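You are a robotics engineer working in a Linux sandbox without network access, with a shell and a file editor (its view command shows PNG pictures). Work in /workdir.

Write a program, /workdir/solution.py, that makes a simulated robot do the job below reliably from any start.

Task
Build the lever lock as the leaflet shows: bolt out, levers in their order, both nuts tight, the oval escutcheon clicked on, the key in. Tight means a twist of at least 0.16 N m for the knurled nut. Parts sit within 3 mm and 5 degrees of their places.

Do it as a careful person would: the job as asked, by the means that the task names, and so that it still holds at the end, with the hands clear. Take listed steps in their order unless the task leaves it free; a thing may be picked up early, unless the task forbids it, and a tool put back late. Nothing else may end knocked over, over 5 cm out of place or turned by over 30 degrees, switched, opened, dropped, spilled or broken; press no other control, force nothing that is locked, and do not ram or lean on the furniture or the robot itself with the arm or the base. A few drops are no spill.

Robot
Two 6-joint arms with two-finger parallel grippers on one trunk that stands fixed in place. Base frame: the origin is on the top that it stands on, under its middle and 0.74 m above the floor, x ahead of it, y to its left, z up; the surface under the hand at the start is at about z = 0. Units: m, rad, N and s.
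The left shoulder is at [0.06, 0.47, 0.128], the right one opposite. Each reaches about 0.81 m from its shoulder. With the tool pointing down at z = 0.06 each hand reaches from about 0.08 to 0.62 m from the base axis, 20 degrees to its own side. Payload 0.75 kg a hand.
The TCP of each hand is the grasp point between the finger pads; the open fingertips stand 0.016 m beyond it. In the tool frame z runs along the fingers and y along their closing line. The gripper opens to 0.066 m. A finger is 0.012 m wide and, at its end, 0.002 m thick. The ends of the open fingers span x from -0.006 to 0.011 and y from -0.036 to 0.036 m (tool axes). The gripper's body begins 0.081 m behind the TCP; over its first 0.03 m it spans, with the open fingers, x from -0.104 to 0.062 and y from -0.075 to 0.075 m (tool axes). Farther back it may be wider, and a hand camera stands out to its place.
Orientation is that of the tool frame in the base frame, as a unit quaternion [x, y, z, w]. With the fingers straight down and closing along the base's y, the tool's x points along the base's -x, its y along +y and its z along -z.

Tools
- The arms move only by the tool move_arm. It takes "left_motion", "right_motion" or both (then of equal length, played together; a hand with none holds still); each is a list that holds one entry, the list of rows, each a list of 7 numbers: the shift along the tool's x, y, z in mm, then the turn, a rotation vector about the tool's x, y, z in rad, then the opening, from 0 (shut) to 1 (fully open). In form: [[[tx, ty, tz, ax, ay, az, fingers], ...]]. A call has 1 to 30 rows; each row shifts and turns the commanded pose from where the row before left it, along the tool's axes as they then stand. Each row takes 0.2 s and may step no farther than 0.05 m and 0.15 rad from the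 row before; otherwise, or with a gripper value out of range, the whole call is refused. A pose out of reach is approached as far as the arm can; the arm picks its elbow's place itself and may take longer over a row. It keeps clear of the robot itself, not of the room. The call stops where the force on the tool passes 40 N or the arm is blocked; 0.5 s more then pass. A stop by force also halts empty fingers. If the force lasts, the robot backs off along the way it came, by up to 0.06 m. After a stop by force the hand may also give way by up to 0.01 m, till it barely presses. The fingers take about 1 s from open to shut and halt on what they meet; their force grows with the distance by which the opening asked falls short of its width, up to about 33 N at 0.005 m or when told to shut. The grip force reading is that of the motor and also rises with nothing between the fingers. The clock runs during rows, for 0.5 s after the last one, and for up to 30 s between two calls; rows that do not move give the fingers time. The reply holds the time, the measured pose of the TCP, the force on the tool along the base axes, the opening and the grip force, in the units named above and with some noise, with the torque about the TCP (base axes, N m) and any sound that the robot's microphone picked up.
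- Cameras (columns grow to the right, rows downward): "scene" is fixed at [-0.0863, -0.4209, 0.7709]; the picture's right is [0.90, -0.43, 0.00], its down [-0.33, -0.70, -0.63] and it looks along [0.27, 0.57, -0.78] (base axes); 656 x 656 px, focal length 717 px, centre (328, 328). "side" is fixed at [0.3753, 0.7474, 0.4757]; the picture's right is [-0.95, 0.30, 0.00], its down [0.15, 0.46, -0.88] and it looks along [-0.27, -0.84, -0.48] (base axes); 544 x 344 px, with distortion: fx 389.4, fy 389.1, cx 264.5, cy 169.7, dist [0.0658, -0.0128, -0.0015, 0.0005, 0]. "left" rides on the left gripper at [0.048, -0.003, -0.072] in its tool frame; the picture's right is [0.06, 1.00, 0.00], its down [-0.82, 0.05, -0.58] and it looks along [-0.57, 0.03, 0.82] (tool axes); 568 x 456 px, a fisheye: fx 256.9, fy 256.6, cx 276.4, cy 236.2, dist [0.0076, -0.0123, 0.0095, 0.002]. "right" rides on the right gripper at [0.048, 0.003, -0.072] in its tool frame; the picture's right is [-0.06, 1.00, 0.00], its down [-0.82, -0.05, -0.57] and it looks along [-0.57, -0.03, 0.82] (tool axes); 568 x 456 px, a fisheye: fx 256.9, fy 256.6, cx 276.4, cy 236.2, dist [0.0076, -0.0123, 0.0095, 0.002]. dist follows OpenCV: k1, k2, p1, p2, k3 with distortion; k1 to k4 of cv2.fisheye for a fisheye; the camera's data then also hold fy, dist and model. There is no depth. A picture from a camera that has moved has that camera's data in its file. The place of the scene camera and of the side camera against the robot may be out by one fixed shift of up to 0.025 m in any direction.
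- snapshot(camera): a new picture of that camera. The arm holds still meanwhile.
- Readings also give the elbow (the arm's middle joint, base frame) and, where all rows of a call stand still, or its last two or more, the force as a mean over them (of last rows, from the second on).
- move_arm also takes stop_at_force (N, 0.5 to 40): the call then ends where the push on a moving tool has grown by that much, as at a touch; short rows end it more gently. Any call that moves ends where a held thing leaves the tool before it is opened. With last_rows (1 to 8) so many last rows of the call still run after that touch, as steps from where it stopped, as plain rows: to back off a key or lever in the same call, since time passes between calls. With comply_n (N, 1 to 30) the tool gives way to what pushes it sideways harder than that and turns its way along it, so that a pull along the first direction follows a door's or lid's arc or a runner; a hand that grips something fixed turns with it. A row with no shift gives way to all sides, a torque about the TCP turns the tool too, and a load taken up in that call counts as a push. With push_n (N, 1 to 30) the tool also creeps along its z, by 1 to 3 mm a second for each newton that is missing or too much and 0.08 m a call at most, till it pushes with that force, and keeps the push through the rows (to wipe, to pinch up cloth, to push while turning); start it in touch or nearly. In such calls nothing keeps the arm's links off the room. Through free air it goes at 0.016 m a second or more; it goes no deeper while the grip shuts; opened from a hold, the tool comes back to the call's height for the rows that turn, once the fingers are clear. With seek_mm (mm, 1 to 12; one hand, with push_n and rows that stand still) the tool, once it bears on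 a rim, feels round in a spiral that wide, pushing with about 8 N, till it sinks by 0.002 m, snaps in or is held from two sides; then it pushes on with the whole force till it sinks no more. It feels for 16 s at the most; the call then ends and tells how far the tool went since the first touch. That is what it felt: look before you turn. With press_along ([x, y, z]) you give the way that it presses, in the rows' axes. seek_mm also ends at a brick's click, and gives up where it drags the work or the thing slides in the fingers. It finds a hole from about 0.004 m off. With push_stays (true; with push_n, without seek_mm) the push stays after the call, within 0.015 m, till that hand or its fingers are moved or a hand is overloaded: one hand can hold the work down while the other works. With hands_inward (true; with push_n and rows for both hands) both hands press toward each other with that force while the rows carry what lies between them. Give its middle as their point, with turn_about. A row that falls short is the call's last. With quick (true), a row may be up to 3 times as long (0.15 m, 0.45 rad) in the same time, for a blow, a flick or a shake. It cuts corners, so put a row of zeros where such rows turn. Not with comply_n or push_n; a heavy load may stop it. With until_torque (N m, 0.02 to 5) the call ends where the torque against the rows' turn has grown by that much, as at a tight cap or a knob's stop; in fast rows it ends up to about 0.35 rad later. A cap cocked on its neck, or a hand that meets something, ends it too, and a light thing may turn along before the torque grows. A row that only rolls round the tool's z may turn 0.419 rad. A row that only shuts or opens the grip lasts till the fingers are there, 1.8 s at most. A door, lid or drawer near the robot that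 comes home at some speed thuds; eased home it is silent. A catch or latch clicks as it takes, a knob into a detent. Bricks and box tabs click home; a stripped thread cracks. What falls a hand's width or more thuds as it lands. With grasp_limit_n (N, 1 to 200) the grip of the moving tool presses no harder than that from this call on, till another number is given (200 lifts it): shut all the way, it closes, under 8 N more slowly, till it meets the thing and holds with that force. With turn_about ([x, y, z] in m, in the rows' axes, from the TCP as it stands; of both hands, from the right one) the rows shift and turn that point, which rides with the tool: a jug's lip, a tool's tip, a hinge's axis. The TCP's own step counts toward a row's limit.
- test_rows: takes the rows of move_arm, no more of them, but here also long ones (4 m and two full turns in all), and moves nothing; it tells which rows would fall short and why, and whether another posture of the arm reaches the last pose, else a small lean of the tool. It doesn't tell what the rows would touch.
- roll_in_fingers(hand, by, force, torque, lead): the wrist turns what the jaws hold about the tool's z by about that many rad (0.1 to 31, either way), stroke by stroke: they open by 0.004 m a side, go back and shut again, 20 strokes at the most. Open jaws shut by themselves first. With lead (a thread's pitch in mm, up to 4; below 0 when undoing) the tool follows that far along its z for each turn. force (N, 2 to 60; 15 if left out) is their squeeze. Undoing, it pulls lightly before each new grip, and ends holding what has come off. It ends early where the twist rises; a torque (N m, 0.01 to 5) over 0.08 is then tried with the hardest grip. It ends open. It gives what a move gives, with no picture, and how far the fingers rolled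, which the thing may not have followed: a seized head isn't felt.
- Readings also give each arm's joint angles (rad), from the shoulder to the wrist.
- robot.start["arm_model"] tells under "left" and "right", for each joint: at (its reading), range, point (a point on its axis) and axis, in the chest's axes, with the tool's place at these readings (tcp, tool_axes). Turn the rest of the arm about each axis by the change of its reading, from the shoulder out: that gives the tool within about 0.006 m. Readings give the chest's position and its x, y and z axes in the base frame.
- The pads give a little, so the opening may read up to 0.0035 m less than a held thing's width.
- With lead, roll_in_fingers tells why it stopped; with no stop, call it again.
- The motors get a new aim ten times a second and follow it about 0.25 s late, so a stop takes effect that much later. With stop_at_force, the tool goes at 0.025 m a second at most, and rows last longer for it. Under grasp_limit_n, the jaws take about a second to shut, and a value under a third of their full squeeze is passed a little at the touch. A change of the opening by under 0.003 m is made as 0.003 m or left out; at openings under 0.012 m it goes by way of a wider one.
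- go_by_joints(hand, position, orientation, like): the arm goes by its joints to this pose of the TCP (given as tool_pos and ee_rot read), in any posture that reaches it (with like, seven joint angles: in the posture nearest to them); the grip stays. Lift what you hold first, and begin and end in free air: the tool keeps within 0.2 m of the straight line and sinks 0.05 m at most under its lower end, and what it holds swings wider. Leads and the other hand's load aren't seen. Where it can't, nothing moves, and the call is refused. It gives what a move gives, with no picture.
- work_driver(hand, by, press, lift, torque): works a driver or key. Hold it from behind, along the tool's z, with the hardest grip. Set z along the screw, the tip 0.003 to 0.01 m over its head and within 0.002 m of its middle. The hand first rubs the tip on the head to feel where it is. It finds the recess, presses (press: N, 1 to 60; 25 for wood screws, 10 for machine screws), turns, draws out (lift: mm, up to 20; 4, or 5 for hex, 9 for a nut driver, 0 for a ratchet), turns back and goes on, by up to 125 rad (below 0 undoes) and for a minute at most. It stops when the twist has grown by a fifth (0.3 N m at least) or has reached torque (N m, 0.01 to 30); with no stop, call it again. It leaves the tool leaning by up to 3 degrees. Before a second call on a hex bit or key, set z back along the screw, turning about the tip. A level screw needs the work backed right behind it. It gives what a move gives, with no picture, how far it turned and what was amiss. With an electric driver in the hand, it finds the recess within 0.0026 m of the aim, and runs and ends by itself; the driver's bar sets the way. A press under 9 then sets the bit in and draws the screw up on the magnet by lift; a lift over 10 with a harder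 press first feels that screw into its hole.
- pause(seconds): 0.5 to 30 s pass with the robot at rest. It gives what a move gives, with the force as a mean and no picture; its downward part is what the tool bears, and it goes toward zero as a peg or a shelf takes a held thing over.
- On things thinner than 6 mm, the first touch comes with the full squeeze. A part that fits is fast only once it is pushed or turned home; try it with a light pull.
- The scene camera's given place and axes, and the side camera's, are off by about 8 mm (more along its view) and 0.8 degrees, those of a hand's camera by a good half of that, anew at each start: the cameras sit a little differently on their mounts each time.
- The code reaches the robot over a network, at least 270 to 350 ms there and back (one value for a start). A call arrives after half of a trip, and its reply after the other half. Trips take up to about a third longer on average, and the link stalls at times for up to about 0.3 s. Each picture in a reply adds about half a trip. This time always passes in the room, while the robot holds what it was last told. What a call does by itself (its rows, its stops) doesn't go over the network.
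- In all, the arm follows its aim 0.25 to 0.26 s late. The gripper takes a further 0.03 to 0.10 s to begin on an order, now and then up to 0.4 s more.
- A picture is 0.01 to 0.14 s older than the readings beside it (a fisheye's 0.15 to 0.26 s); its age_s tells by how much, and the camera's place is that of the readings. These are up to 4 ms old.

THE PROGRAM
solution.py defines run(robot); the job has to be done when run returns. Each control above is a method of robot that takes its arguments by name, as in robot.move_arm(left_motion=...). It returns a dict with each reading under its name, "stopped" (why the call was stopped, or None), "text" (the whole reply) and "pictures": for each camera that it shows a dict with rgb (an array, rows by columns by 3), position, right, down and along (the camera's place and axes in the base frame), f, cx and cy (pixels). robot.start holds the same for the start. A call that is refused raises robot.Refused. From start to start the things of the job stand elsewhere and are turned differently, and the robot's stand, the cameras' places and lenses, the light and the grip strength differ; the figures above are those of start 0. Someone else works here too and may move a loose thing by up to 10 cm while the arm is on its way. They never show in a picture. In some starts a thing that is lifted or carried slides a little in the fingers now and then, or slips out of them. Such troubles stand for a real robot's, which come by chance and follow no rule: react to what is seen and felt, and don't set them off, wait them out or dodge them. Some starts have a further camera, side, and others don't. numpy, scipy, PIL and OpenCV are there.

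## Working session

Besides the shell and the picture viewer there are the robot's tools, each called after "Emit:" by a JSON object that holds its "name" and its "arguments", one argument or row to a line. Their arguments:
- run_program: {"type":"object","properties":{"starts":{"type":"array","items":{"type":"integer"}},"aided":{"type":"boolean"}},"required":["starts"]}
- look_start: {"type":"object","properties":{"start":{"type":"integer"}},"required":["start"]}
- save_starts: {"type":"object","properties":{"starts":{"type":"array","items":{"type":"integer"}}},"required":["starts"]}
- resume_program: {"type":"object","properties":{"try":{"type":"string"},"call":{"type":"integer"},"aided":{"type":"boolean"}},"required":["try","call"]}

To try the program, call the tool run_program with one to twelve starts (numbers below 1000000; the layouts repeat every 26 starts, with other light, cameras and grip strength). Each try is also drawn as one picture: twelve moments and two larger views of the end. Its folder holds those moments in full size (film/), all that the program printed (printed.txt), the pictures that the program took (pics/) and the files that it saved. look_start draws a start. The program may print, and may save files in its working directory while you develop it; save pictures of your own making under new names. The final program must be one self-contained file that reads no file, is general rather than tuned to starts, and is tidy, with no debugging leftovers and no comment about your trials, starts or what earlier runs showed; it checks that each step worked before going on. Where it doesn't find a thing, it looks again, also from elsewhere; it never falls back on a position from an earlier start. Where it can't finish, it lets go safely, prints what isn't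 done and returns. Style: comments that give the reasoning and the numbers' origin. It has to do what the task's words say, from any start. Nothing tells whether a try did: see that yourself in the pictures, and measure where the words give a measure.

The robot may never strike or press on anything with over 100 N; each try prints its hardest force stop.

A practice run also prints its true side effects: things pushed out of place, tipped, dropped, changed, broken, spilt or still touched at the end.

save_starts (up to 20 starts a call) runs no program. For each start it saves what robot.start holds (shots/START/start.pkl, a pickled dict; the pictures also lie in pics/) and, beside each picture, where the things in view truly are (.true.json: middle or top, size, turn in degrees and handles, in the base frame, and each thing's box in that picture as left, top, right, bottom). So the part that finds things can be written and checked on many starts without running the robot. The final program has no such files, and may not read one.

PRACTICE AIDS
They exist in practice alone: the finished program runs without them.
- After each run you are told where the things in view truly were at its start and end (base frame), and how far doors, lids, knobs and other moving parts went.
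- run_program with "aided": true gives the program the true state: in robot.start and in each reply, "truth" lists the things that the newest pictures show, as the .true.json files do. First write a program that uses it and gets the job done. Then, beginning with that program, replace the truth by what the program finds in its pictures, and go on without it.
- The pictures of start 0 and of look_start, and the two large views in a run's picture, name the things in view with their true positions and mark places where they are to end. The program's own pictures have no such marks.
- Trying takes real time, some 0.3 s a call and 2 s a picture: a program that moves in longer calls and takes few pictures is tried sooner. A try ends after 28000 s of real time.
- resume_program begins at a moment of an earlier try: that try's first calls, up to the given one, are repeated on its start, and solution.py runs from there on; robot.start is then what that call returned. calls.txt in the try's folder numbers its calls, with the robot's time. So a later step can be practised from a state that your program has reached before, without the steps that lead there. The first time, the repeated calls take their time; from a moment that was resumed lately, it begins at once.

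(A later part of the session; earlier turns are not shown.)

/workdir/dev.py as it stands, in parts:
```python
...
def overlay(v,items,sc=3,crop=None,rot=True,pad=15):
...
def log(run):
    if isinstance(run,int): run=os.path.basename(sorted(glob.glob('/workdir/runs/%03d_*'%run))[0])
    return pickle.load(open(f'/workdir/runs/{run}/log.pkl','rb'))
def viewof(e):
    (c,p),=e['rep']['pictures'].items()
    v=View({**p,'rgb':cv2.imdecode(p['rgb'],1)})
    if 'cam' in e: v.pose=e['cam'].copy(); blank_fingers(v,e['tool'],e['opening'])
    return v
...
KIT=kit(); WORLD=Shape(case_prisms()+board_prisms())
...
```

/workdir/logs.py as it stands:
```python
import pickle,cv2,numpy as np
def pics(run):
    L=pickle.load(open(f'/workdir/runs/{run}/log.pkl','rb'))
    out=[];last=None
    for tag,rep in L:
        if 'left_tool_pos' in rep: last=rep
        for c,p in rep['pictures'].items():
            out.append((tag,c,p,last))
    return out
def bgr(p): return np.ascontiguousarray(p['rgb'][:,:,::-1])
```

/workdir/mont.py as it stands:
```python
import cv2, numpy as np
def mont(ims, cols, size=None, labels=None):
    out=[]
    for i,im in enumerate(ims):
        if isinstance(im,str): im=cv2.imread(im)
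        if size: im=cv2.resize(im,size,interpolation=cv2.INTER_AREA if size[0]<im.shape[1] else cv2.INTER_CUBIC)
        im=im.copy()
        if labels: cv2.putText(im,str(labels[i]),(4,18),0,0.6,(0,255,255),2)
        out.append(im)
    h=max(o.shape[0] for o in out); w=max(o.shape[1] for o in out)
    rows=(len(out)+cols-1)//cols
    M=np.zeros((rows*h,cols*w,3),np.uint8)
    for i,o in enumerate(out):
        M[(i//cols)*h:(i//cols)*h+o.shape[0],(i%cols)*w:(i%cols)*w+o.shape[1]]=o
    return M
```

```bash
cd /workdir && cat dev.py
```

```text
import pickle,glob,sys,os
_src=sorted(glob.glob('/workdir/src/[a-y]_*.py'))
for _f in _src: exec(compile(open(_f).read(),_f,'exec'))
from mont import mont
from logs import pics,bgr
np.set_printoptions(precision=2, suppress=True, linewidth=170)
def rect(v,T,x0,x1,y0,y1,sc=8,grid=10):
    """top view of plane z=0 of frame T; picture up = +x, left = +y"""
    xs=np.arange(x1,x0,-1/sc); ys=np.arange(y1,y0,-1/sc)
    P=np.stack([*np.meshgrid(xs,ys,indexing='ij'),np.zeros((len(xs),len(ys)))],-1)
    im=v.sample(v.rgb,v.project(carry(T,P)),cv2.INTER_CUBIC)
    im=np.ascontiguousarray(np.clip(im,0,255).astype(np.uint8)[:,:,::-1])
    if grid:
        o=im.copy()
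        for x in np.arange(np.ceil(x0/grid)*grid,x1,grid):
            r=int(round((x1-x)*sc)); cv2.line(o,(0,r),(im.shape[1],r),(0,0,255),1); cv2.putText(im,str(int(x)),(0,r-2),0,0.45,(255,255,0),1)
        for y in np.arange(np.ceil(y0/grid)*grid,y1,grid):
            c=int(round((y1-y)*sc)); cv2.line(o,(c,0),(c,im.shape[0]),(0,0,255),1); cv2.putText(im,str(int(y)),(c+2,12),0,0.45,(255,255,0),1)
        im=cv2.addWeighted(im,0.7,o,0.3,0)
    return im
def overlay(v,items,sc=3,crop=None,rot=True,pad=15):
    im=cv2.resize(np.clip(v.rgb,0,255).astype(np.uint8)[:,:,::-1],None,fx=sc,fy=sc,interpolation=cv2.INTER_CUBIC)
    allp=[]
    cols=[(0,0,255),(255,0,255),(0,255,0),(255,255,0),(0,255,255)]
    for k,(sh,T) in enumerate(items):
        s=sh.seen_from(carry(inverse(T),v.eye))
        uv=v.project(carry(T,sh.points[s]))
        if k==0: allp=uv
        for u in uv: cv2.circle(im,tuple(int(round(c*4)) for c in np.clip((u+0.5)*sc-0.5,-1e4,1e4)),4,cols[k%5],-1,cv2.LINE_AA,2)
    if crop is True:
        lo=np.maximum(allp.min(0)-pad,0);hi=allp.max(0)+pad; crop=(lo[0],lo[1],hi[0],hi[1])
    if crop is not None:
        x0,y0,x1,y1=[int(c*sc) for c in crop]; im=im[y0:y1,x0:x1]
    return cv2.rotate(im,cv2.ROTATE_180) if rot else im
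def zoom(v,crop,sc=4,grid=20):
    x0,y0,x1,y1=crop
    im=cv2.resize(np.clip(v.rgb[y0:y1,x0:x1],0,255).astype(np.uint8)[:,:,::-1],None,fx=sc,fy=sc,interpolation=cv2.INTER_CUBIC)
    for x in range(-(-x0//grid)*grid,x1,grid):
        c=int((x-x0+0.5)*sc); cv2.putText(im,str(x),(c+2,12),0,0.45,(255,255,0),1)
        for y in range(-(-y0//grid)*grid,y1,grid):
            r=int((y-y0+0.5)*sc); cv2.drawMarker(im,(c,r),(0,0,255),cv2.MARKER_CROSS,7)
    for y in range(-(-y0//grid)*grid,y1,grid):
        cv2.putText(im,str(y),(0,int((y-y0+0.5)*sc)-2),0,0.45,(255,255,0),1)
    return im
def dark_mask(v,th=62):
    """crude finger mask for offline work"""
    g=cv2.GaussianBlur(v.rgb,(0,0),1.0)
    m=((g.max(2)<th)&((g[...,1]-g[...,0])<4)).astype(np.uint8)
    m=cv2.morphologyEx(m,cv2.MORPH_OPEN,np.ones((5,5),np.uint8))
    n,l=cv2.connectedComponents(m)
    keep=set(l[:,0])|set(l[:,-1])|set(l[-1]); keep.discard(0)
    return np.isin(l,list(keep))
def common_mask(V,th=0.85):
    med=np.percentile(np.array([v.rgb.max(2) for v in V]),75,axis=0)
    m=(med<75).astype(np.uint8)
    m=cv2.dilate(m,np.ones((7,7),np.uint8))
    for v in V: v.free[m>0]=0
def bundle(make,params,free,obs,rounds=(2,1.5,1.5),fixpose=False,verbose=True,psig=3.0,slack=None,skip=()):
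    """make(params,counts)->Shape ; obs: list of [view,T,others]; refines params[free] and each T"""
    p0=dict(params); params=dict(params); glare=np.zeros(len(obs)); T0=[o[1].copy() for o in obs]
    for reach in rounds:
        S=make(params,None)
        dS=[]
        for k in free:
            q=dict(params); q[k]+=0.02; dS.append((make(q,S.counts).points-S.points)/0.02)
        dS=np.array(dS).reshape(len(free),len(S.points),3)
        tr=[]
        for v,T,oth in obs:
            idx,px,n,w=v.outline(S,T,oth); off,f,sg=v.trace(px,n,reach)
            tr.append((idx,n,(px*n).sum(1)+off,w*f,sg))
        dp=np.zeros(len(free)); N=len(free)+7*len(obs)
        for it in range(5):
            H=np.zeros((N,N)); g=np.zeros(N); rms=[]
            pts=S.points+np.tensordot(dp,dS,1)
            for j,(o,(idx,n,aim,w,sg)) in enumerate(zip(obs,tr)):
                v,T,_=o; P=pts[idx]; at=v.project(carry(T,P))
                ac=np.stack([((v.project(carry(T,P+0.05*a))-at)*n).sum(1) for a in (X,Y,Z)],1)/0.05
                J=np.c_[(dS[:,idx]*ac).sum(2).T,ac,np.radians(np.cross(P,ac)),-sg]
                r=aim-(at*n).sum(1)+glare[j]*sg
                ww=w/(1+(r/(0.3*reach+0.1))**2)**2
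                ii=np.r_[np.arange(len(free)),len(free)+7*j+np.arange(7)]
                H[np.ix_(ii,ii)]+=J.T@(J*ww[:,None]); g[ii]+=J.T@(ww*r)
                sl=np.r_[[1e-3]*6 if fixpose else (slack if slack is not None else [50]*6),0.4]
                jj=ii[-7:]; H[jj,jj]+=1/sl**2; g[jj]-=np.r_[as_step(inverse(T0[j])@T),glare[j]]/sl**2
                rms.append(np.sqrt((ww*r*r).sum()/max(ww.sum(),1e-6)))
            for i,k in enumerate(free):
                H[i,i]+=1/psig**2; g[i]-=(params[k]+dp[i]-p0[k])/psig**2
            st=np.linalg.solve(H,g); dp+=st[:len(free)]
            for j,o in enumerate(obs):
                s=st[len(free)+7*j:][:7]; o[1]=o[1]@as_pose(s[:6]); glare[j]+=s[6]
        for i,k in enumerate(free): params[k]+=dp[i]
    sg=np.sqrt(np.diag(np.linalg.inv(H)))
    if verbose:
        print(' '.join(f"{k}={params[k]:.2f}({sg[i]:.2f})" for i,k in enumerate(free)))
        print('rms',np.array(rms),'glare',glare)
    return params
def tool(rep,h='left'): return pose(1000*np.array(rep[h+'_tool_pos']),Rotation.from_quat(rep[h+'_ee_rot']).as_matrix())
def joints(rep,h='left'): return np.array(rep[h+'_joint angles'])[MOVING]
def startof(s): return pickle.load(open(f'/workdir/shots/{s}/start.pkl','rb'))
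def plot(series,size=(560,380),title=''):
    """series: list of (x,y) arrays"""
    im=np.full((size[1],size[0],3),255,np.uint8); xs=np.concatenate([s[0] for s in series]); ys=np.concatenate([s[1] for s in series])
    x0,x1,y0,y1=xs.min(),xs.max(),np.nanmin(ys),np.nanmax(ys); x1+=1e-9; y1+=1e-9
    f=lambda x,y:(int(45+(x-x0)/(x1-x0)*(size[0]-55)),int(size[1]-25-(y-y0)/(y1-y0)*(size[1]-50)))
    def ticks(a,b):
        st=10**np.floor(np.log10((b-a)/4)); st*=[m for m in (1,2,5,10) if (b-a)/st/m<9][0]; return np.arange(np.ceil(a/st)*st,b,st)
    for t in ticks(x0,x1): cv2.line(im,f(t,y0),f(t,y1),(220,220,220)); cv2.putText(im,'%g'%round(t,6),(f(t,y0)[0]-10,size[1]-8),0,.4,(0,0,0))
    for t in ticks(y0,y1): cv2.line(im,f(x0,t),f(x1,t),(220,220,220)); cv2.putText(im,'%g'%round(t,6),(2,f(x0,t)[1]+4),0,.4,(0,0,0))
    for k,(x,y) in enumerate(series):
        c=[(200,0,0),(0,0,220),(0,150,0),(180,0,180),(0,150,200),(0,0,0)][k%6]
        for i in range(len(x)):
            cv2.circle(im,f(x[i],y[i]),2,c,-1)
            if i: cv2.line(im,f(x[i-1],y[i-1]),f(x[i],y[i]),c,1,cv2.LINE_AA)
    cv2.putText(im,title,(50,15),0,.5,(0,0,0)); return im
def handviews(run,hand=None,pick=None):
    """calibrated views: returns list of (tag,hand,view,last,mount); view.pose = read tool @ true mount"""
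    P=pics(run); M={}; out=[]
    for c in ('left','right'):
        Q=[p for p in P if p[1]==c and p[3][c+'_opening']>0.045]
        fs=[]
        for tag,_,p,last in Q[::max(1,len(Q)//4)]:
            v=View(p); f=find_fingers(v,tool(last,c),last[c+'_opening']*1000); fs.append((f.support,inverse(f.pose)@v.pose))
        if fs: M[c]=max(fs,key=lambda x:x[0])[1]
    for i,(tag,c,p,last) in enumerate(P):
        if c not in M or (hand and c!=hand) or (pick is not None and i not in pick): continue
        v=View(p); v.given=v.pose; T=tool(last,c); v.pose=T@M[c]; blank_fingers(v,T,last[c+'_opening']*1000)
        out.append((tag,c,v,last,M[c]))
    return out
def log(run):
    if isinstance(run,int): run=os.path.basename(sorted(glob.glob('/workdir/runs/%03d_*'%run))[0])
    return pickle.load(open(f'/workdir/runs/{run}/log.pkl','rb'))
def viewof(e):
    (c,p),=e['rep']['pictures'].items()
    v=View({**p,'rgb':cv2.imdecode(p['rgb'],1)})
    if 'cam' in e: v.pose=e['cam'].copy(); blank_fingers(v,e['tool'],e['opening'])
    return v
def img(v,sc=1): return cv2.rotate(cv2.resize(v.rgb.astype(np.uint8)[:,:,::-1],None,fx=sc,fy=sc,interpolation=cv2.INTER_CUBIC),cv2.ROTATE_180)
KIT=kit(); WORLD=Shape(case_prisms()+board_prisms())
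def show(e,sc=2,crop=None,world=False):
    v=viewof(e); items=[(KIT[i].shape,T) for i,T,s in e.get('fits',[])]
    if world or not items: items.append((WORLD,np.eye(4)))
    return overlay(v,items,sc,crop,pad=40)
def views(run): return [(e,viewof(e)) for e in log(run) if 'cam' in e]
NAMES={'bolt':'lock bolt','cap':'lock cap','nut':'knurled nut','escutcheon':'oval escutcheon','key':'six-lever key'}
def tname(n): return NAMES.get(n,n.replace(' lever','-tipped lever'))
def truths(L):
    """name -> list of (centre in world, yaw, tilt), first seen in the log"""
    T={}
    for e in L:
        for t in e['rep'].get('truth') or []:
            l=T.setdefault(t['name'],[])
            if (t['name']=='knurled nut' and all(np.linalg.norm(np.array(t['centre'])-u['centre'])>0.01 for u in l)) or not l: l.append(t)
    C=np.r_[np.array(T['lever lock case'][0]['centre'][:2])*1000,12]
    return {n:[(np.array(t['centre'])*1000-C,wrap(t['yaw']+90),t.get('tilt',0)) for t in l] for n,l in T.items()}
def crop_at(v,P,r=30,size=240):
    u=v.project(P); d=np.linalg.norm(P-v.eye); k=r*257/d
    if not v.is_free(u[None])[0]: return None
    M=np.array([[-2*k/size,0,u[0]+k],[0,-2*k/size,u[1]+k]])
    return cv2.warpAffine(v.rgb.astype(np.uint8)[:,:,::-1].copy(),M,(size,size),flags=cv2.INTER_CUBIC|cv2.WARP_INVERSE_MAP)
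RUNS=[f'013_start{s}' for s in range(6)]+[f'014_start{s}' for s in (6,13,15,18,19,20,21,28,29,30)]
class FakeRobot:
    def __init__(s,n): s.start=startof(n if os.path.exists(f'/workdir/shots/{n}') else n%26)
def offline(run):
    L=log(run); n=int(run.split('start')[1]); sc=Scene(FakeRobot(n)); V=[(e,viewof(e)) for e in L if 'cam' in e]
    for a in sc.arms:
        E=[e for e,v in V if e['hand']==a.hand]
        if E: e=E[0]; a.mount=e['mount']; a.state[:3]=0; 
    C=np.array((211,80,12) if n%26 in (0,1,6,10,11,13,20,22,23,24) else (261,130,12))
    for a in sc.arms: a.state[:3]=-C
    return sc,V,truths(L)
```

```bash
cd /workdir && cat src/b_view.py && grep -h SLID runs/016_start*/notes.txt | cut -c1-200 | head -60
```

```text
# --------------------------------------------------------------------------------------
# Pictures, and fitting a shape's edges to them
# --------------------------------------------------------------------------------------

class View:
    """One picture with its lens and the camera's pose (right, down, along)."""

    def __init__(self, picture):
        self.rgb = picture["rgb"].astype(np.float32)
        axes = np.column_stack([picture["right"], picture["down"], picture["along"]])
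        self.pose = pose(1000 * np.asarray(picture["position"]), Rotation.from_matrix(axes).as_matrix())
        self.focal = np.array([picture["f"], picture.get("fy", picture["f"])])
        self.centre = np.array([picture["cx"], picture["cy"]])
        self.fisheye = picture.get("model") == "fisheye"
        self.dist = np.asarray(picture.get("dist", np.zeros(5)), float)
        self.smoothed = cv2.GaussianBlur(self.rgb, (0, 0), 0.6)
        self.maps = {}
        self.free = np.ones(self.rgb.shape[:2], np.uint8)      # 0 where nothing can be seen
        if self.fisheye:
            self.free[:] = 0                                    # the lens fills a circle only
            cv2.circle(self.free, tuple(int(c) for c in self.centre), 272, 1, -1)
        self.free[:3] = self.free[-3:] = self.free[:, :3] = self.free[:, -3:] = 0

    @property
    def eye(self):
        return self.pose[:3, 3]

    def bend(self, angle):
        return angle * np.polyval(np.r_[self.dist[3::-1], 1], angle ** 2)

    def project(self, points):
        P = (np.asarray(points, float) - self.eye) @ self.pose[:3, :3]
        if self.fisheye:
            r = np.maximum(np.hypot(P[..., 0], P[..., 1]), 1e-9)
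            flat = P[..., :2] * (self.bend(np.minimum(np.arctan2(r, P[..., 2]), 1.6)) / r)[..., None]
        else:
            flat = P[..., :2] / np.maximum(P[..., 2:], 1e-3)
            r2 = np.minimum((flat ** 2).sum(-1, keepdims=True), 2)
            flat = flat * (1 + self.dist[0] * r2 + self.dist[1] * r2 ** 2)
        return flat * self.focal + self.centre

    def rays(self, pixels):
        flat = (np.asarray(pixels, float) - self.centre) / self.focal
        r = np.maximum(np.linalg.norm(flat, axis=-1, keepdims=True), 1e-9)
        if self.fisheye:
            table = np.linspace(0, 1.6, 400)
            angle = np.interp(r, self.bend(table), table)
        else:
            table = np.linspace(0, 1.4, 400)
            angle = np.arctan(np.interp(r, table * (1 + self.dist[0] * table ** 2 + self.dist[1] * table ** 4), table))
        return np.concatenate([flat / r * np.sin(angle), np.cos(angle)], -1) @ self.pose[:3, :3].T

    def on_level(self, pixels, z):
        rays = self.rays(pixels)
        return self.eye + rays * (z - self.eye[2]) / np.minimum(rays[..., 2:], -1e-3)

    def sample(self, image, pixels, how=cv2.INTER_LINEAR):
        grid = np.asarray(pixels, np.float32)
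        flat = grid.reshape(len(grid), -1, 2)
        return cv2.remap(image, flat, None, how).reshape(grid.shape[:-1] + image.shape[2:])

    def is_free(self, pixels):
        return self.sample(self.free, pixels, cv2.INTER_NEAREST) > 0

    def edge_maps(self, spread):
        """Edge strength (0 to 1) in eight directions, each widened by `spread` pixels."""
        if spread not in self.maps:
            level = self.smoothed.mean(2) + 40
            gx, gy = (cv2.Sobel(self.smoothed, cv2.CV_32F, i, 1 - i, scale=1 / 8) / level[..., None]
                      for i in (1, 0))
            xx, xy, yy = (gx * gx).mean(2), (gx * gy).mean(2), (gy * gy).mean(2)
            strength = np.sqrt(np.hypot(xx - yy, 2 * xy))
            strength = strength ** 2 / (strength ** 2 + 0.035 ** 2) * self.free
            angle = np.arctan2(2 * xy, xx - yy)
            maps = []
            for k in range(8):
                along = strength * np.maximum(np.cos(angle - k * np.pi / 4), 0) ** 2
                maps.append(cv2.GaussianBlur(widen(along.astype(np.float32), spread), (0, 0), 0.4 + spread / 2))
            self.maps[spread] = np.array(maps)
        return self.maps[spread]

    def outline(self, shape, T, others=()):
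        """The shape's visible samples: their indices, pixels, normals in the picture and weights."""
        index = np.flatnonzero(shape.seen_from(carry(inverse(T), self.eye)))
        points = carry(T, shape.points[index])
        pixels = self.project(points)
        keep = self.is_free(pixels) if len(index) else np.zeros(0, bool)
        lifted = points + 0.5 * unit(self.eye - points)
        for other, place in others:
            back = inverse(place)
            keep[keep] = ~other.hides(carry(back, lifted[keep]), carry(back, self.eye))
        index, points, pixels = index[keep], points[keep], pixels[keep]
        tangents = shape.tangents[index] @ T[:3, :3].T
        along = unit(self.project(points + 0.2 * tangents) - pixels)
        broadside = np.linalg.norm(np.cross(tangents, unit(self.eye - points)), axis=1)
        return index, pixels, along[:, ::-1] * (1, -1), shape.weights[index] * broadside

    def matches(self, outline, slides, spread):
        """For each slide of an outline over the picture, the weight of its samples that lie on edges."""
        _, pixels, normals, weights = outline
        maps, stride = self.edge_maps(spread), len(pixels) // 200 + 1
        way = np.round(np.arctan2(normals[::stride, 1], normals[::stride, 0]) * 8 / np.pi).astype(int) % 8
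        at = np.round(pixels[::stride] + slides[:, None]).astype(int)
        at = np.clip(at, 0, (maps.shape[2] - 1, maps.shape[1] - 1))
        return maps[way, at[..., 1], at[..., 0]] @ weights[::stride] * stride

    def trace(self, pixels, normals, reach):
        """Looks `reach` pixels to both sides of each pixel for the likeliest edge. Gives its
        offset, its strength (0 to 1) and which way it turns brighter."""
        steps = np.arange(-reach - 1.5, reach + 1.6, 0.5)
        along = normals[:, ::-1] * (1, -1)
        line = pixels[:, None] + normals[:, None] * steps[:, None]
        profile = sum(self.sample(self.smoothed, line + k * along[:, None]) for k in (-1, 0, 1)) / 3
        slope = profile[:, 2:] - profile[:, :-2]
        steep = np.sqrt((slope ** 2).mean(2))
        strength = steep / (profile[:, 1:-1].mean(2) + 40)
        strength = strength ** 2 / (strength ** 2 + 0.03 ** 2) * self.is_free(line[:, 1:-1])
        peak = (steep[:, 1:-1] >= steep[:, :-2]) & (steep[:, 1:-1] > steep[:, 2:])
        merit = peak * strength[:, 1:-1] * steep[:, 1:-1] ** 0.3 * np.exp(-(steps[2:-2] / (reach + 0.5)) ** 2)
        rows, best = np.arange(len(pixels)), merit.argmax(1) + 1
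        left, mid, right = (steep[rows, best + k] for k in (-1, 0, 1))
        offset = steps[best + 1] + 0.25 * np.clip((right - left) / np.maximum(2 * mid - left - right, 1e-6), -1, 1)
        found = strength[rows, best] * (merit.max(1) > 0)
        return offset, found, slope[rows, best].mean(1) / np.maximum(mid, 1e-6)


class Fit:
    """A fitted pose, its covariance, how much of the shape's visible edges was found there
    (0 to 1), and how many samples that rests on."""

    def __init__(self, T, cov, support=0.0, count=0.0):
        self.pose, self.cov, self.support, self.count = T, cov, support, count
        self.rating = support


def fit(shape, start, views, cov, reaches=(4, 3, 2, 1.5), prior=None, others=()):
    """Moves the shape till its edges lie on those in the pictures. `cov` tells how far, in the
    shape's own axes, the pose is expected to differ from `prior`. A seventh unknown takes up
    glare, which makes bright faces look a fraction of a pixel wider all round."""
    T, glare = start, 0.0
    prior = start if prior is None else prior
    pull = np.eye(7) / 0.4 ** 2
    pull[:6, :6] = np.linalg.inv(cov)
    for reach in reaches:
        traces = []
        for view in views:
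            index, pixels, normals, weights = view.outline(shape, T, others)
            if len(index):
                offset, found, sign = view.trace(pixels, normals, reach)
                aims = (pixels * normals).sum(1) + offset
                traces.append((view, shape.points[index], normals, aims, weights, found, sign))
        if not traces:
            return Fit(prior, cov)
        for _ in range(3):
            H, g = pull.copy(), -pull @ np.r_[as_step(inverse(prior) @ T), glare]
            support = count = 0.0
            for view, points, normals, aims, weights, found, sign in traces:
                at = (view.project(carry(T, points + 0.05 * np.eye(4, 3)[:, None])) * normals).sum(2)
                across = (at[:3] - at[3]).T / 0.05
                J = np.c_[across, np.radians(np.cross(points, across)), -sign]
                miss = aims - at[3] + glare * sign
                # Neighbouring samples err together, so each counts as if it were off by a pixel.
                w = weights * found / (1 + (miss / (0.3 * reach + 0.1)) ** 2) ** 2
                H += J.T @ (J * w[:, None])
                g += J.T @ (w * miss)
                support += (weights * found * np.exp(-(miss / 1.2) ** 2)).sum()
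                count += weights.sum()
            step = np.linalg.solve(H, g)
            T, glare = T @ as_pose(step[:6]), glare + step[6]
    return Fit(T, np.linalg.inv(H)[:6, :6], support / max(count, 1e-6), count)


def sweep(view, shape, poses, radius, spread=2, others=(), keep=4):
    """Slides the shape, at each of the poses, up to `radius` pixels over the picture. Gives the
    best (score, pose); a slide is taken as a swing of the pose about the camera."""
    steps = np.arange(-(radius // spread) * spread, radius + 1, spread)
    slides = grid(steps, steps, [0])[:, :2]
    results = []
    for T in poses:
        outline = _, pixels, _, weights = view.outline(shape, T, others)
        if len(pixels) < 8:
            continue
        scores = view.matches(outline, slides, spread) / weights.sum()
        middle = pixels.mean(0)
        a, b = view.rays(np.array([middle, middle + slides[scores.argmax()]]))
        swing = pose(axes=Rotation.from_rotvec(np.cross(a, b)).as_matrix())
        results.append((scores.max(), pose(view.eye) @ swing @ pose(-view.eye) @ T))
    return sorted(results, key=lambda result: -result[0])[:keep]


def slide(views, shape, T, radius):
    """Slides the shape level by up to `radius` mm, in all views at once; gives the best (score, pose)."""
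    steps = np.linspace(-radius, radius, 13)
    shifts, middle = grid(steps, steps, [0]), carry(T, shape.middle)
    scores, count = 0, 10
    for view in views:
        outline = view.outline(shape, T)
        if len(outline[0]):
            spread = int(np.clip(round(0.8 * radius / 6 * view.focal[0] / np.linalg.norm(view.eye - middle)), 1, 4))
            scores = scores + view.matches(outline, view.project(middle + shifts) - view.project(middle), spread)
            count += outline[3].sum()
    return np.max(scores) / count, pose(shifts[np.argmax(scores)]) @ T
[56]   hand spring comb 0.88 n134 SLID d [-3.7  -0.02  3.75 -0.15 24.43 -0.21] seat [ 53.63 -16.34  14.74 -24.59  14.44 118.52] | err [ 1.5 -2.   2.4] yaw -179.5 tilt 23.6/1
[79]   hand spring comb 0.94 n136 SLID d [ 0.59 -0.29 -0.62 -0.23 -8.19 -0.02] seat [ 40.53  -7.7    9.61  42.51  73.61 -50.22] | err [-4.1  1.1 -2. ] yaw -1.3 tilt 81.6/90
[102]   hand spring comb 0.89 n138 SLID d [-4.38 -0.03  2.79 -0.17 23.56 -0.27] seat [-130.96   74.32   17.55   24.66   14.24 -118.02] | err [1.9 2.  1.3] yaw 180.0 tilt 23.6/0
[123]   hand spring comb 0.72 n146 SLID d [ 10.08   0.32   1.45  -0.68 -26.07  -0.26] seat [ 48.23 -11.17  11.83 -59.7  103.28  36.85] | err [ 2.3  3.2 -6.3] yaw -1.1 tilt 115.8/90
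[125]   hand spring comb 0.89 n143 SLID d [  9.51   0.07  -0.94   0.79 -29.16   0.1 ] seat [ 43.65 -18.53  11.37 -61.9  106.25  36.95] | err [ 3.4  4.7 -6.3] yaw 0.5 tilt 119.1/64
[148]   hand spring comb 0.88 n150 SLID d [-7.11  0.13 -2.09  0.34 24.1  -0.03] seat [  43.62  -18.93    8.75  -68.15  -38.11 -104.43] | err [-0.2 -0.5 -5.4] yaw -179.0 tilt 65.9/90
[170]   hand spring comb 0.82 n137 SLID d [  8.13  -0.28   1.    -0.32 -25.97  -0.3 ] seat [  50.05   -3.55   14.08   66.64   37.05 -105.92] | err [ 1.4  2.2 -0.8] yaw 0.2 tilt 64.1/90
[172]   hand spring comb 0.92 n139 SLID d [ 12.65   0.05  -3.21   0.28 -25.9    0.12] seat [  63.13  -10.4     3.91   95.54    0.11 -152.24] | err [ 9.3  0.6 -4. ] yaw 0.3 tilt 64.2/116
[211]   hand spring comb 0.91 n137 SLID d [  3.42  -0.9   -0.34  -0.55 -26.36  -0.38] seat [38.07 -8.2   9.81  1.41 63.69 -1.2 ] | err [ 2.3 -0.5 -2. ] yaw 179.7 tilt 63.7/90
[214]   hand spring comb 0.88 n85 SLID d [-1.57 -0.27  0.61 -0.02 -0.89  0.01] seat [-135.85  -47.16    8.99    0.36   -1.61  -30.18] | err [ 2.6 -2.1  4.5] yaw 179.8 tilt 1.6/158
[237]   hand spring comb 0.86 n152 SLID d [-6.44 -0.31 -2.62  0.47 23.52  0.28] seat [-123.23  -59.38    9.5   -17.86  -64.39  -26.37] | err [ 1.  -1.  -4.7] yaw -179.8 tilt 66.1/90
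[257]   hand spring comb 0.78 n156 SLID d [ 10.02  -0.46  -5.13  -0.17 -15.15   0.08] seat [ 50.42  -1.99   8.38  76.78  43.92 -99.98] | err [ 2.5  4.1 -8.2] yaw -0.3 tilt 75.0/90
[286]   hand spring comb 0.91 n141 SLID d [  4.6    0.04  -1.93  -0.66 -26.93  -0.45] seat [  31.34   -6.99    6.81  -94.69    2.21 -152.98] | err [-0.4  0.8 -3. ] yaw 0.1 tilt 63.5/90
[315]   hand spring comb 0.88 n150 SLID d [-6.34  0.2  -3.    0.19 23.6  -0.02] seat [-124.72  -55.71    8.74  -83.73   22.77  128.76] | err [ 1.5 -0.4 -4.4] yaw 0.4 tilt 66.2/90
[338]   hand spring comb 0.92 n135 SLID d [  3.1   -0.53   2.05   0.12 -26.09   0.01] seat [-137.16  -53.86   19.82  -32.92   57.77   52.66] | err [ 2.  -0.5  3. ] yaw 0.1 tilt 63.8/90
[341]   hand spring comb 0.93 n135 SLID d [  9.93  -0.18   1.05  -0.28 -28.1   -0.16] seat [  58.93   -8.77    6.07   91.8     0.04 -154.74] | err [2.3 1.2 2.6] yaw 0.1 tilt 61.4/116
[357]   hand spring comb 0.96 n151 SLID d [  8.61   0.02  -5.28  -0.19 -31.56  -0.28] seat [ 63.01  -8.9   11.24   0.31 -58.5    0.8 ] | err [ 0.7 -0.  -4.8] yaw 179.9 tilt 58.5/90
[381]   hand spring comb 0.81 n133 SLID d [  2.5    0.13   5.11  -0.06 -29.33  -0.24] seat [-145.03  -45.13   29.06   31.28  116.19  -18.41] | err [-1.1  0.7  4.4] yaw -0.4 tilt 119.4/90
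[384]   hand spring comb 0.93 n113 SLID d [  1.74   0.05   2.27   0.33 -24.87  -0.17] seat [ 40.06 -22.78  17.34 -59.11 103.27  38.2 ] | err [-1.9 -5.3  7.3] yaw 0.8 tilt 115.2/61
[402]   hand spring comb 0.89 n143 SLID d [  5.63   0.12  -0.68   0.01 -24.21  -0.01] seat [ 52.7   -6.85  20.86 -61.33 101.1   39.66] | err [ 1.4  0.8 -3. ] yaw -0.5 tilt 114.3/90
[430]   hand spring comb 0.86 n149 SLID d [-6.46 -0.04 -2.35  0.51 23.86  0.44] seat [ 44.59 -20.73   8.77 -34.1   59.46  53.6 ] | err [-0.4 -1.2 -5.3] yaw 0.6 tilt 65.7/90
[455]   hand spring comb 0.75 n136 SLID d [  4.71  -0.04   4.7   -0.14 -28.46  -0.16] seat [-137.17  -54.24   28.22  -60.75  105.75   35.75] | err [-0.2 -1.1  4.7] yaw -1.0 tilt 118.4/90
[459]   hand spring comb 0.94 n133 SLID d [ 10.85  -0.14  -6.18  -0.39 -33.69  -0.16] seat [-213.38   72.64   -0.02  142.49   37.97  -76.5 ] | err [-2.5 -2.3 -3.3] yaw -0.4 tilt 123.6/62
[28]   hand spring comb 0.91 n135 SLID d [-3.86 -0.06  3.34 -0.42 22.95 -0.3 ] seat [104.13 225.48   6.27 -34.63   1.56 173.08] | err [ 3.2 -0.2  2. ] yaw 179.4 tilt 22.6/0
[44]   hand spring comb 0.93 n137 SLID d [-3.91  0.03  2.37  0.07 22.55 -0.48] seat [ 91.22 219.66   4.39  -0.33  22.61   0.24] | err [-3.4  0.7  1.2] yaw 0.2 tilt 22.6/0
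[63]   hand spring comb 0.77 n63 SLID d [-7.39 -0.76  1.38 -0.14 -1.08  0.62] seat [ 9.54 -0.94 15.95 -0.05 -1.67  0.33] | err [ 1.  -0.9  2.4] yaw 0.3 tilt 1.7/51
[65]   hand spring comb 0.85 n91 SLID d [-0.28 -0.35  0.57 -0.07  0.89  0.02] seat [ 7.47 -0.94 18.18  0.47 -0.42  0.18] | err [ 0.2 -1.   2.7] yaw 0.2 tilt 0.6/51
[115]   hand spring comb 0.88 n133 SLID d [-3.84  0.1   2.72  0.53 22.87  0.19] seat [  38.52 -137.28   17.38    5.64   22.49  -30.12] | err [-1.5  0.9  3.1] yaw -179.5 tilt 22.9/0
[143]   hand spring comb 0.93 n141 SLID d [  4.39   0.08  -3.33   0.54 -18.73   0.05] seat [  48.73 -144.5     8.13  -89.98   24.12  125.41] | err [-0.3 -0.  -2.8] yaw 0.6 tilt 71.4/90
[196]   hand spring comb 0.90 n131 SLID d [-3.97 -0.04  6.16 -0.34 22.65 -0.12] seat [  49.4  -133.12   16.34   18.4    17.81  -89.24] | err [1.1 2.2 2.1] yaw -0.6 tilt 23.1/179
[252]   hand spring comb 0.91 n134 SLID d [-3.76 -0.02  3.96 -0.08 23.05  0.21] seat [  47.73 -135.77   16.81   18.29   18.34  -89.01] | err [0.5 2.5 1.5] yaw 179.6 tilt 23.3/0
[32]   hand spring comb 0.82 n81 SLID d [-5.01  0.06  2.99  0.28 26.46  0.01] seat [119.07  -1.08   1.91  -6.26  26.03  27.54] | err [-2.4 -1.1  0.4] yaw 0.0 tilt 26.5/1
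[57]   hand spring comb 0.87 n136 SLID d [  8.23   0.12  -0.05   0.08 -30.31   0.09] seat [ 48.82  -9.34  20.64 139.89  37.41 -80.5 ] | err [-0.6 -0.4 -1.2] yaw 179.0 tilt 120.3/90
[61]   hand spring comb 0.95 n71 SLID d [  3.19   0.01   2.76   0.05 -27.26  -0.24] seat [ 42.47 -22.21  21.58 -60.11 105.21  36.39] | err [-1.5 -2.   3.2] yaw 179.4 tilt 117.6/60
[100]   hand spring comb 0.92 n139 SLID d [-4.21  0.09  0.66  0.4  27.22  0.  ] seat [-130.06  -50.99   16.33  -35.38    8.93  146.15] | err [ 4.9 -2.9 -1.2] yaw -0.2 tilt 27.1/0
[237]   hand spring comb 0.87 n137 SLID d [  8.13   0.06   5.24   0.05 -30.93   0.02] seat [  51.67  -11.39   17.19 -156.61   -0.1    88.7 ] | err [ 0.3  0.6 -1.7] yaw 180.0 tilt 120.9/90
[239]   hand spring comb 0.94 n132 SLID d [  1.45   0.19   1.67   0.01 -10.84  -0.03] seat [-127.81   15.61   15.7   121.63   32.23 -100.39] | err [ 1.9 -0.   0.9] yaw -179.9 tilt 100.9/59
[261]   hand spring comb 0.85 n141 SLID d [  6.18  -0.2   -2.52   0.15 -21.38   0.26] seat [-134.51    9.81   13.23   86.09   24.03 -126.97] | err [ 1.6  0.3 -4.3] yaw -180.0 tilt 68.4/90
[288]   hand spring comb 0.94 n142 SLID d [  5.49  -0.    -4.36  -0.05 -23.82  -0.36] seat [ 55.28 -10.04  11.18 -97.18   0.48 149.65] | err [ 1.4  0.1 -4. ] yaw 179.1 tilt 66.0/90
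[315]   hand spring comb 0.85 n141 SLID d [  2.02   0.01  -0.48   0.06 -23.38  -0.24] seat [-144.65  -52.34    2.28   83.81  -21.3   127.79] | err [-0.3  0.4 -3.9] yaw -0.8 tilt 66.2/90
[317]   hand spring comb 0.92 n154 SLID d [ 1.64  0.01 -2.26  0.1  -7.71  0.04] seat [-144.63  -53.44   37.22   74.69  -18.11  132.59] | err [-0.8 -0.4 -4.8] yaw -0.7 tilt 58.4/90
[334]   hand spring comb 0.95 n91 SLID d [  7.21   0.38  -4.66   0.38 -30.05   0.1 ] seat [  14.12 -325.67   -0.01   61.94  -35.31  107.49] | err [ 2.  -1.7 -4.2] yaw 0.4 tilt 59.9/90
[338]   hand spring comb 0.88 n141 SLID d [-0.78  0.01  0.75  0.09  4.48  0.  ] seat [  19.1  -334.6    -4.25    4.32   -2.69  119.56] | err [ 3.2 -4.2 -0.8] yaw -0.4 tilt 4.2/30
[363]   hand spring comb 0.82 n146 SLID d [ 0.36  0.04 -1.11  0.45 -4.03 -0.07] seat [  24.94 -346.2     7.16  -93.37   54.69   88.19] | err [1.  1.1 2.6] yaw 0.6 tilt 93.3/90
[388]   hand spring comb 0.80 n148 SLID d [-4.41 -0.01  7.73  0.21 26.17 -0.09] seat [ 51.27 -83.37  17.48 -26.87  15.46 117.1 ] | err [ 3.  -1.8  2. ] yaw -0.5 tilt 25.8/180
[392]   hand spring comb 0.84 n156 SLID d [-3.98  0.11 -8.27 -0.17  6.23 -0.07] seat [ 45.57  -9.07   4.14  -6.5    4.51 119.66] | err [ 0.9  1.9 -6.4] yaw -0.2 tilt 6.5/154
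[34]   hand spring comb 0.91 n136 SLID d [-4.05  0.09  4.45  0.5  21.41 -0.01] seat [ 71.18 101.96  16.38  -9.99  19.78  52.2 ] | err [-1.  -2.3  1.2] yaw -0.2 tilt 21.4/0
[53]   hand spring comb 0.86 n153 SLID d [-6.91  0.39 -3.45  0.39 21.58  0.09] seat [-135.08  -48.28    4.79   70.29   39.9  -103.38] | err [ 0.2  1.1 -6.7] yaw 179.8 tilt 68.2/90
[75]   hand spring comb 0.81 n131 SLID d [  2.27  -0.04   5.27   0.51 -30.54   0.18] seat [-144.62  -42.38   27.73   33.09  117.4   -17.43] | err [-1.9  0.5  5.8] yaw -178.3 tilt 121.1/91
[78]   hand spring comb 0.90 n136 SLID d [ 12.33   0.04  -7.86  -0.14 -22.25   0.01] seat [ 47.64 -12.8   12.02 -57.6  100.9   38.26] | err [2.9 4.7 0.4] yaw -179.8 tilt 112.6/60
[98]   hand spring comb 0.54 n153 SLID d [-2.96 -0.63 -0.55  0.98 10.24  0.41] seat [ 48.68 -15.81  13.12 -79.79 -46.93 -94.72] | err [-0.2  0.4 -3.2] yaw 1.3 tilt 79.5/90
[101]   hand spring comb 0.84 n153 SLID d [  5.39   0.65  -0.8   -0.69 -16.43  -0.21] seat [-135.38   70.01    9.04  -20.68   -6.12 -149.43] | err [ 3.6  1.4 -1.8] yaw 0.3 tilt 15.9/10
[119]   hand spring comb 0.95 n135 SLID d [-3.57  0.01  3.86  0.07 22.02  0.1 ] seat [-145.11   63.74   21.93   -6.29   21.34   29.12] | err [-2.3 -0.4  2.7] yaw -179.5 tilt 22.0/0
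[140]   hand spring comb 0.82 n137 SLID d [  6.66   0.21   2.22  -0.13 -28.48  -0.56] seat [  49.15   -7.52   13.03   78.16   20.8  -131.44] | err [1.7 0.3 0.6] yaw -0.0 tilt 61.5/90
[142]   hand spring comb 0.92 n133 SLID d [  9.87   0.04  -1.39   0.31 -25.22   0.12] seat [-123.62   75.04    9.25   82.44   21.47 -128.19] | err [ 4.7  1.7 -0.8] yaw 0.1 tilt 65.3/119
[165]   hand spring comb 0.86 n154 SLID d [-6.32  0.21 -3.07  0.21 21.87  0.13] seat [-131.52   74.8     8.     18.11  -66.22   27.83] | err [ 1.7  1.2 -6.4] yaw -179.3 tilt 67.9/90
[189]   hand spring comb 0.82 n145 SLID d [  9.67   0.12  -1.47   0.02 -29.71   0.07] seat [  46.48   -3.81    9.73   62.06   36.02 -107.22] | err [ 1.1  1.  -4.6] yaw -0.3 tilt 60.3/90
[211]   hand spring comb 0.86 n151 SLID d [-5.91  0.23 -3.26  0.03 22.42 -0.1 ] seat [-129.58   73.77    9.06   85.16   23.06 -127.03] | err [ 1.6  1.3 -6.3] yaw 0.6 tilt 67.6/90
[236]   hand spring comb 0.91 n137 SLID d [  4.4    0.33   2.2    0.02 -26.89   0.14] seat [-142.69  -47.67   15.91   16.86   61.58  -27.36] | err [2.4 0.  2.2] yaw -0.5 tilt 63.2/90
[240]   hand spring comb 0.92 n134 SLID d [ 11.77   0.01  -4.59   0.12 -28.39   0.3 ] seat [ 59.16 -12.05   1.27 -91.34   0.09 155.  ] | err [ 4.6 -0.  -4.1] yaw -0.1 tilt 61.0/116
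```

```bash
cd /workdir && cat mont.py && sed -i 's/WORLD=Shape(case_prisms()+board_prisms())/WORLD=Shape(fixture_prisms()+board_prisms())/' dev.py && cat > s1.py <<'E'
from dev import *
L=log('016_start8')
ims=[]
for i in (25,31,35,56):
    e=L[i]; v=viewof(e)
    ims.append(overlay(v,[(KIT[j].shape,T) for j,T,s in e['fits']],3,(130,90,420,330)))
cv2.imwrite('v/a.png',np.vstack([np.hstack(ims[:2]),np.hstack(ims[2:])]))
E
python3 s1.py
```

```text
import cv2, numpy as np
def mont(ims, cols, size=None, labels=None):
    out=[]
    for i,im in enumerate(ims):
        if isinstance(im,str): im=cv2.imread(im)
        if size: im=cv2.resize(im,size,interpolation=cv2.INTER_AREA if size[0]<im.shape[1] else cv2.INTER_CUBIC)
        im=im.copy()
        if labels: cv2.putText(im,str(labels[i]),(4,18),0,0.6,(0,255,255),2)
        out.append(im)
    h=max(o.shape[0] for o in out); w=max(o.shape[1] for o in out)
    rows=(len(out)+cols-1)//cols
    M=np.zeros((rows*h,cols*w,3),np.uint8)
    for i,o in enumerate(out):
        M[(i//cols)*h:(i//cols)*h+o.shape[0],(i%cols)*w:(i%cols)*w+o.shape[1]]=o
    return M
```

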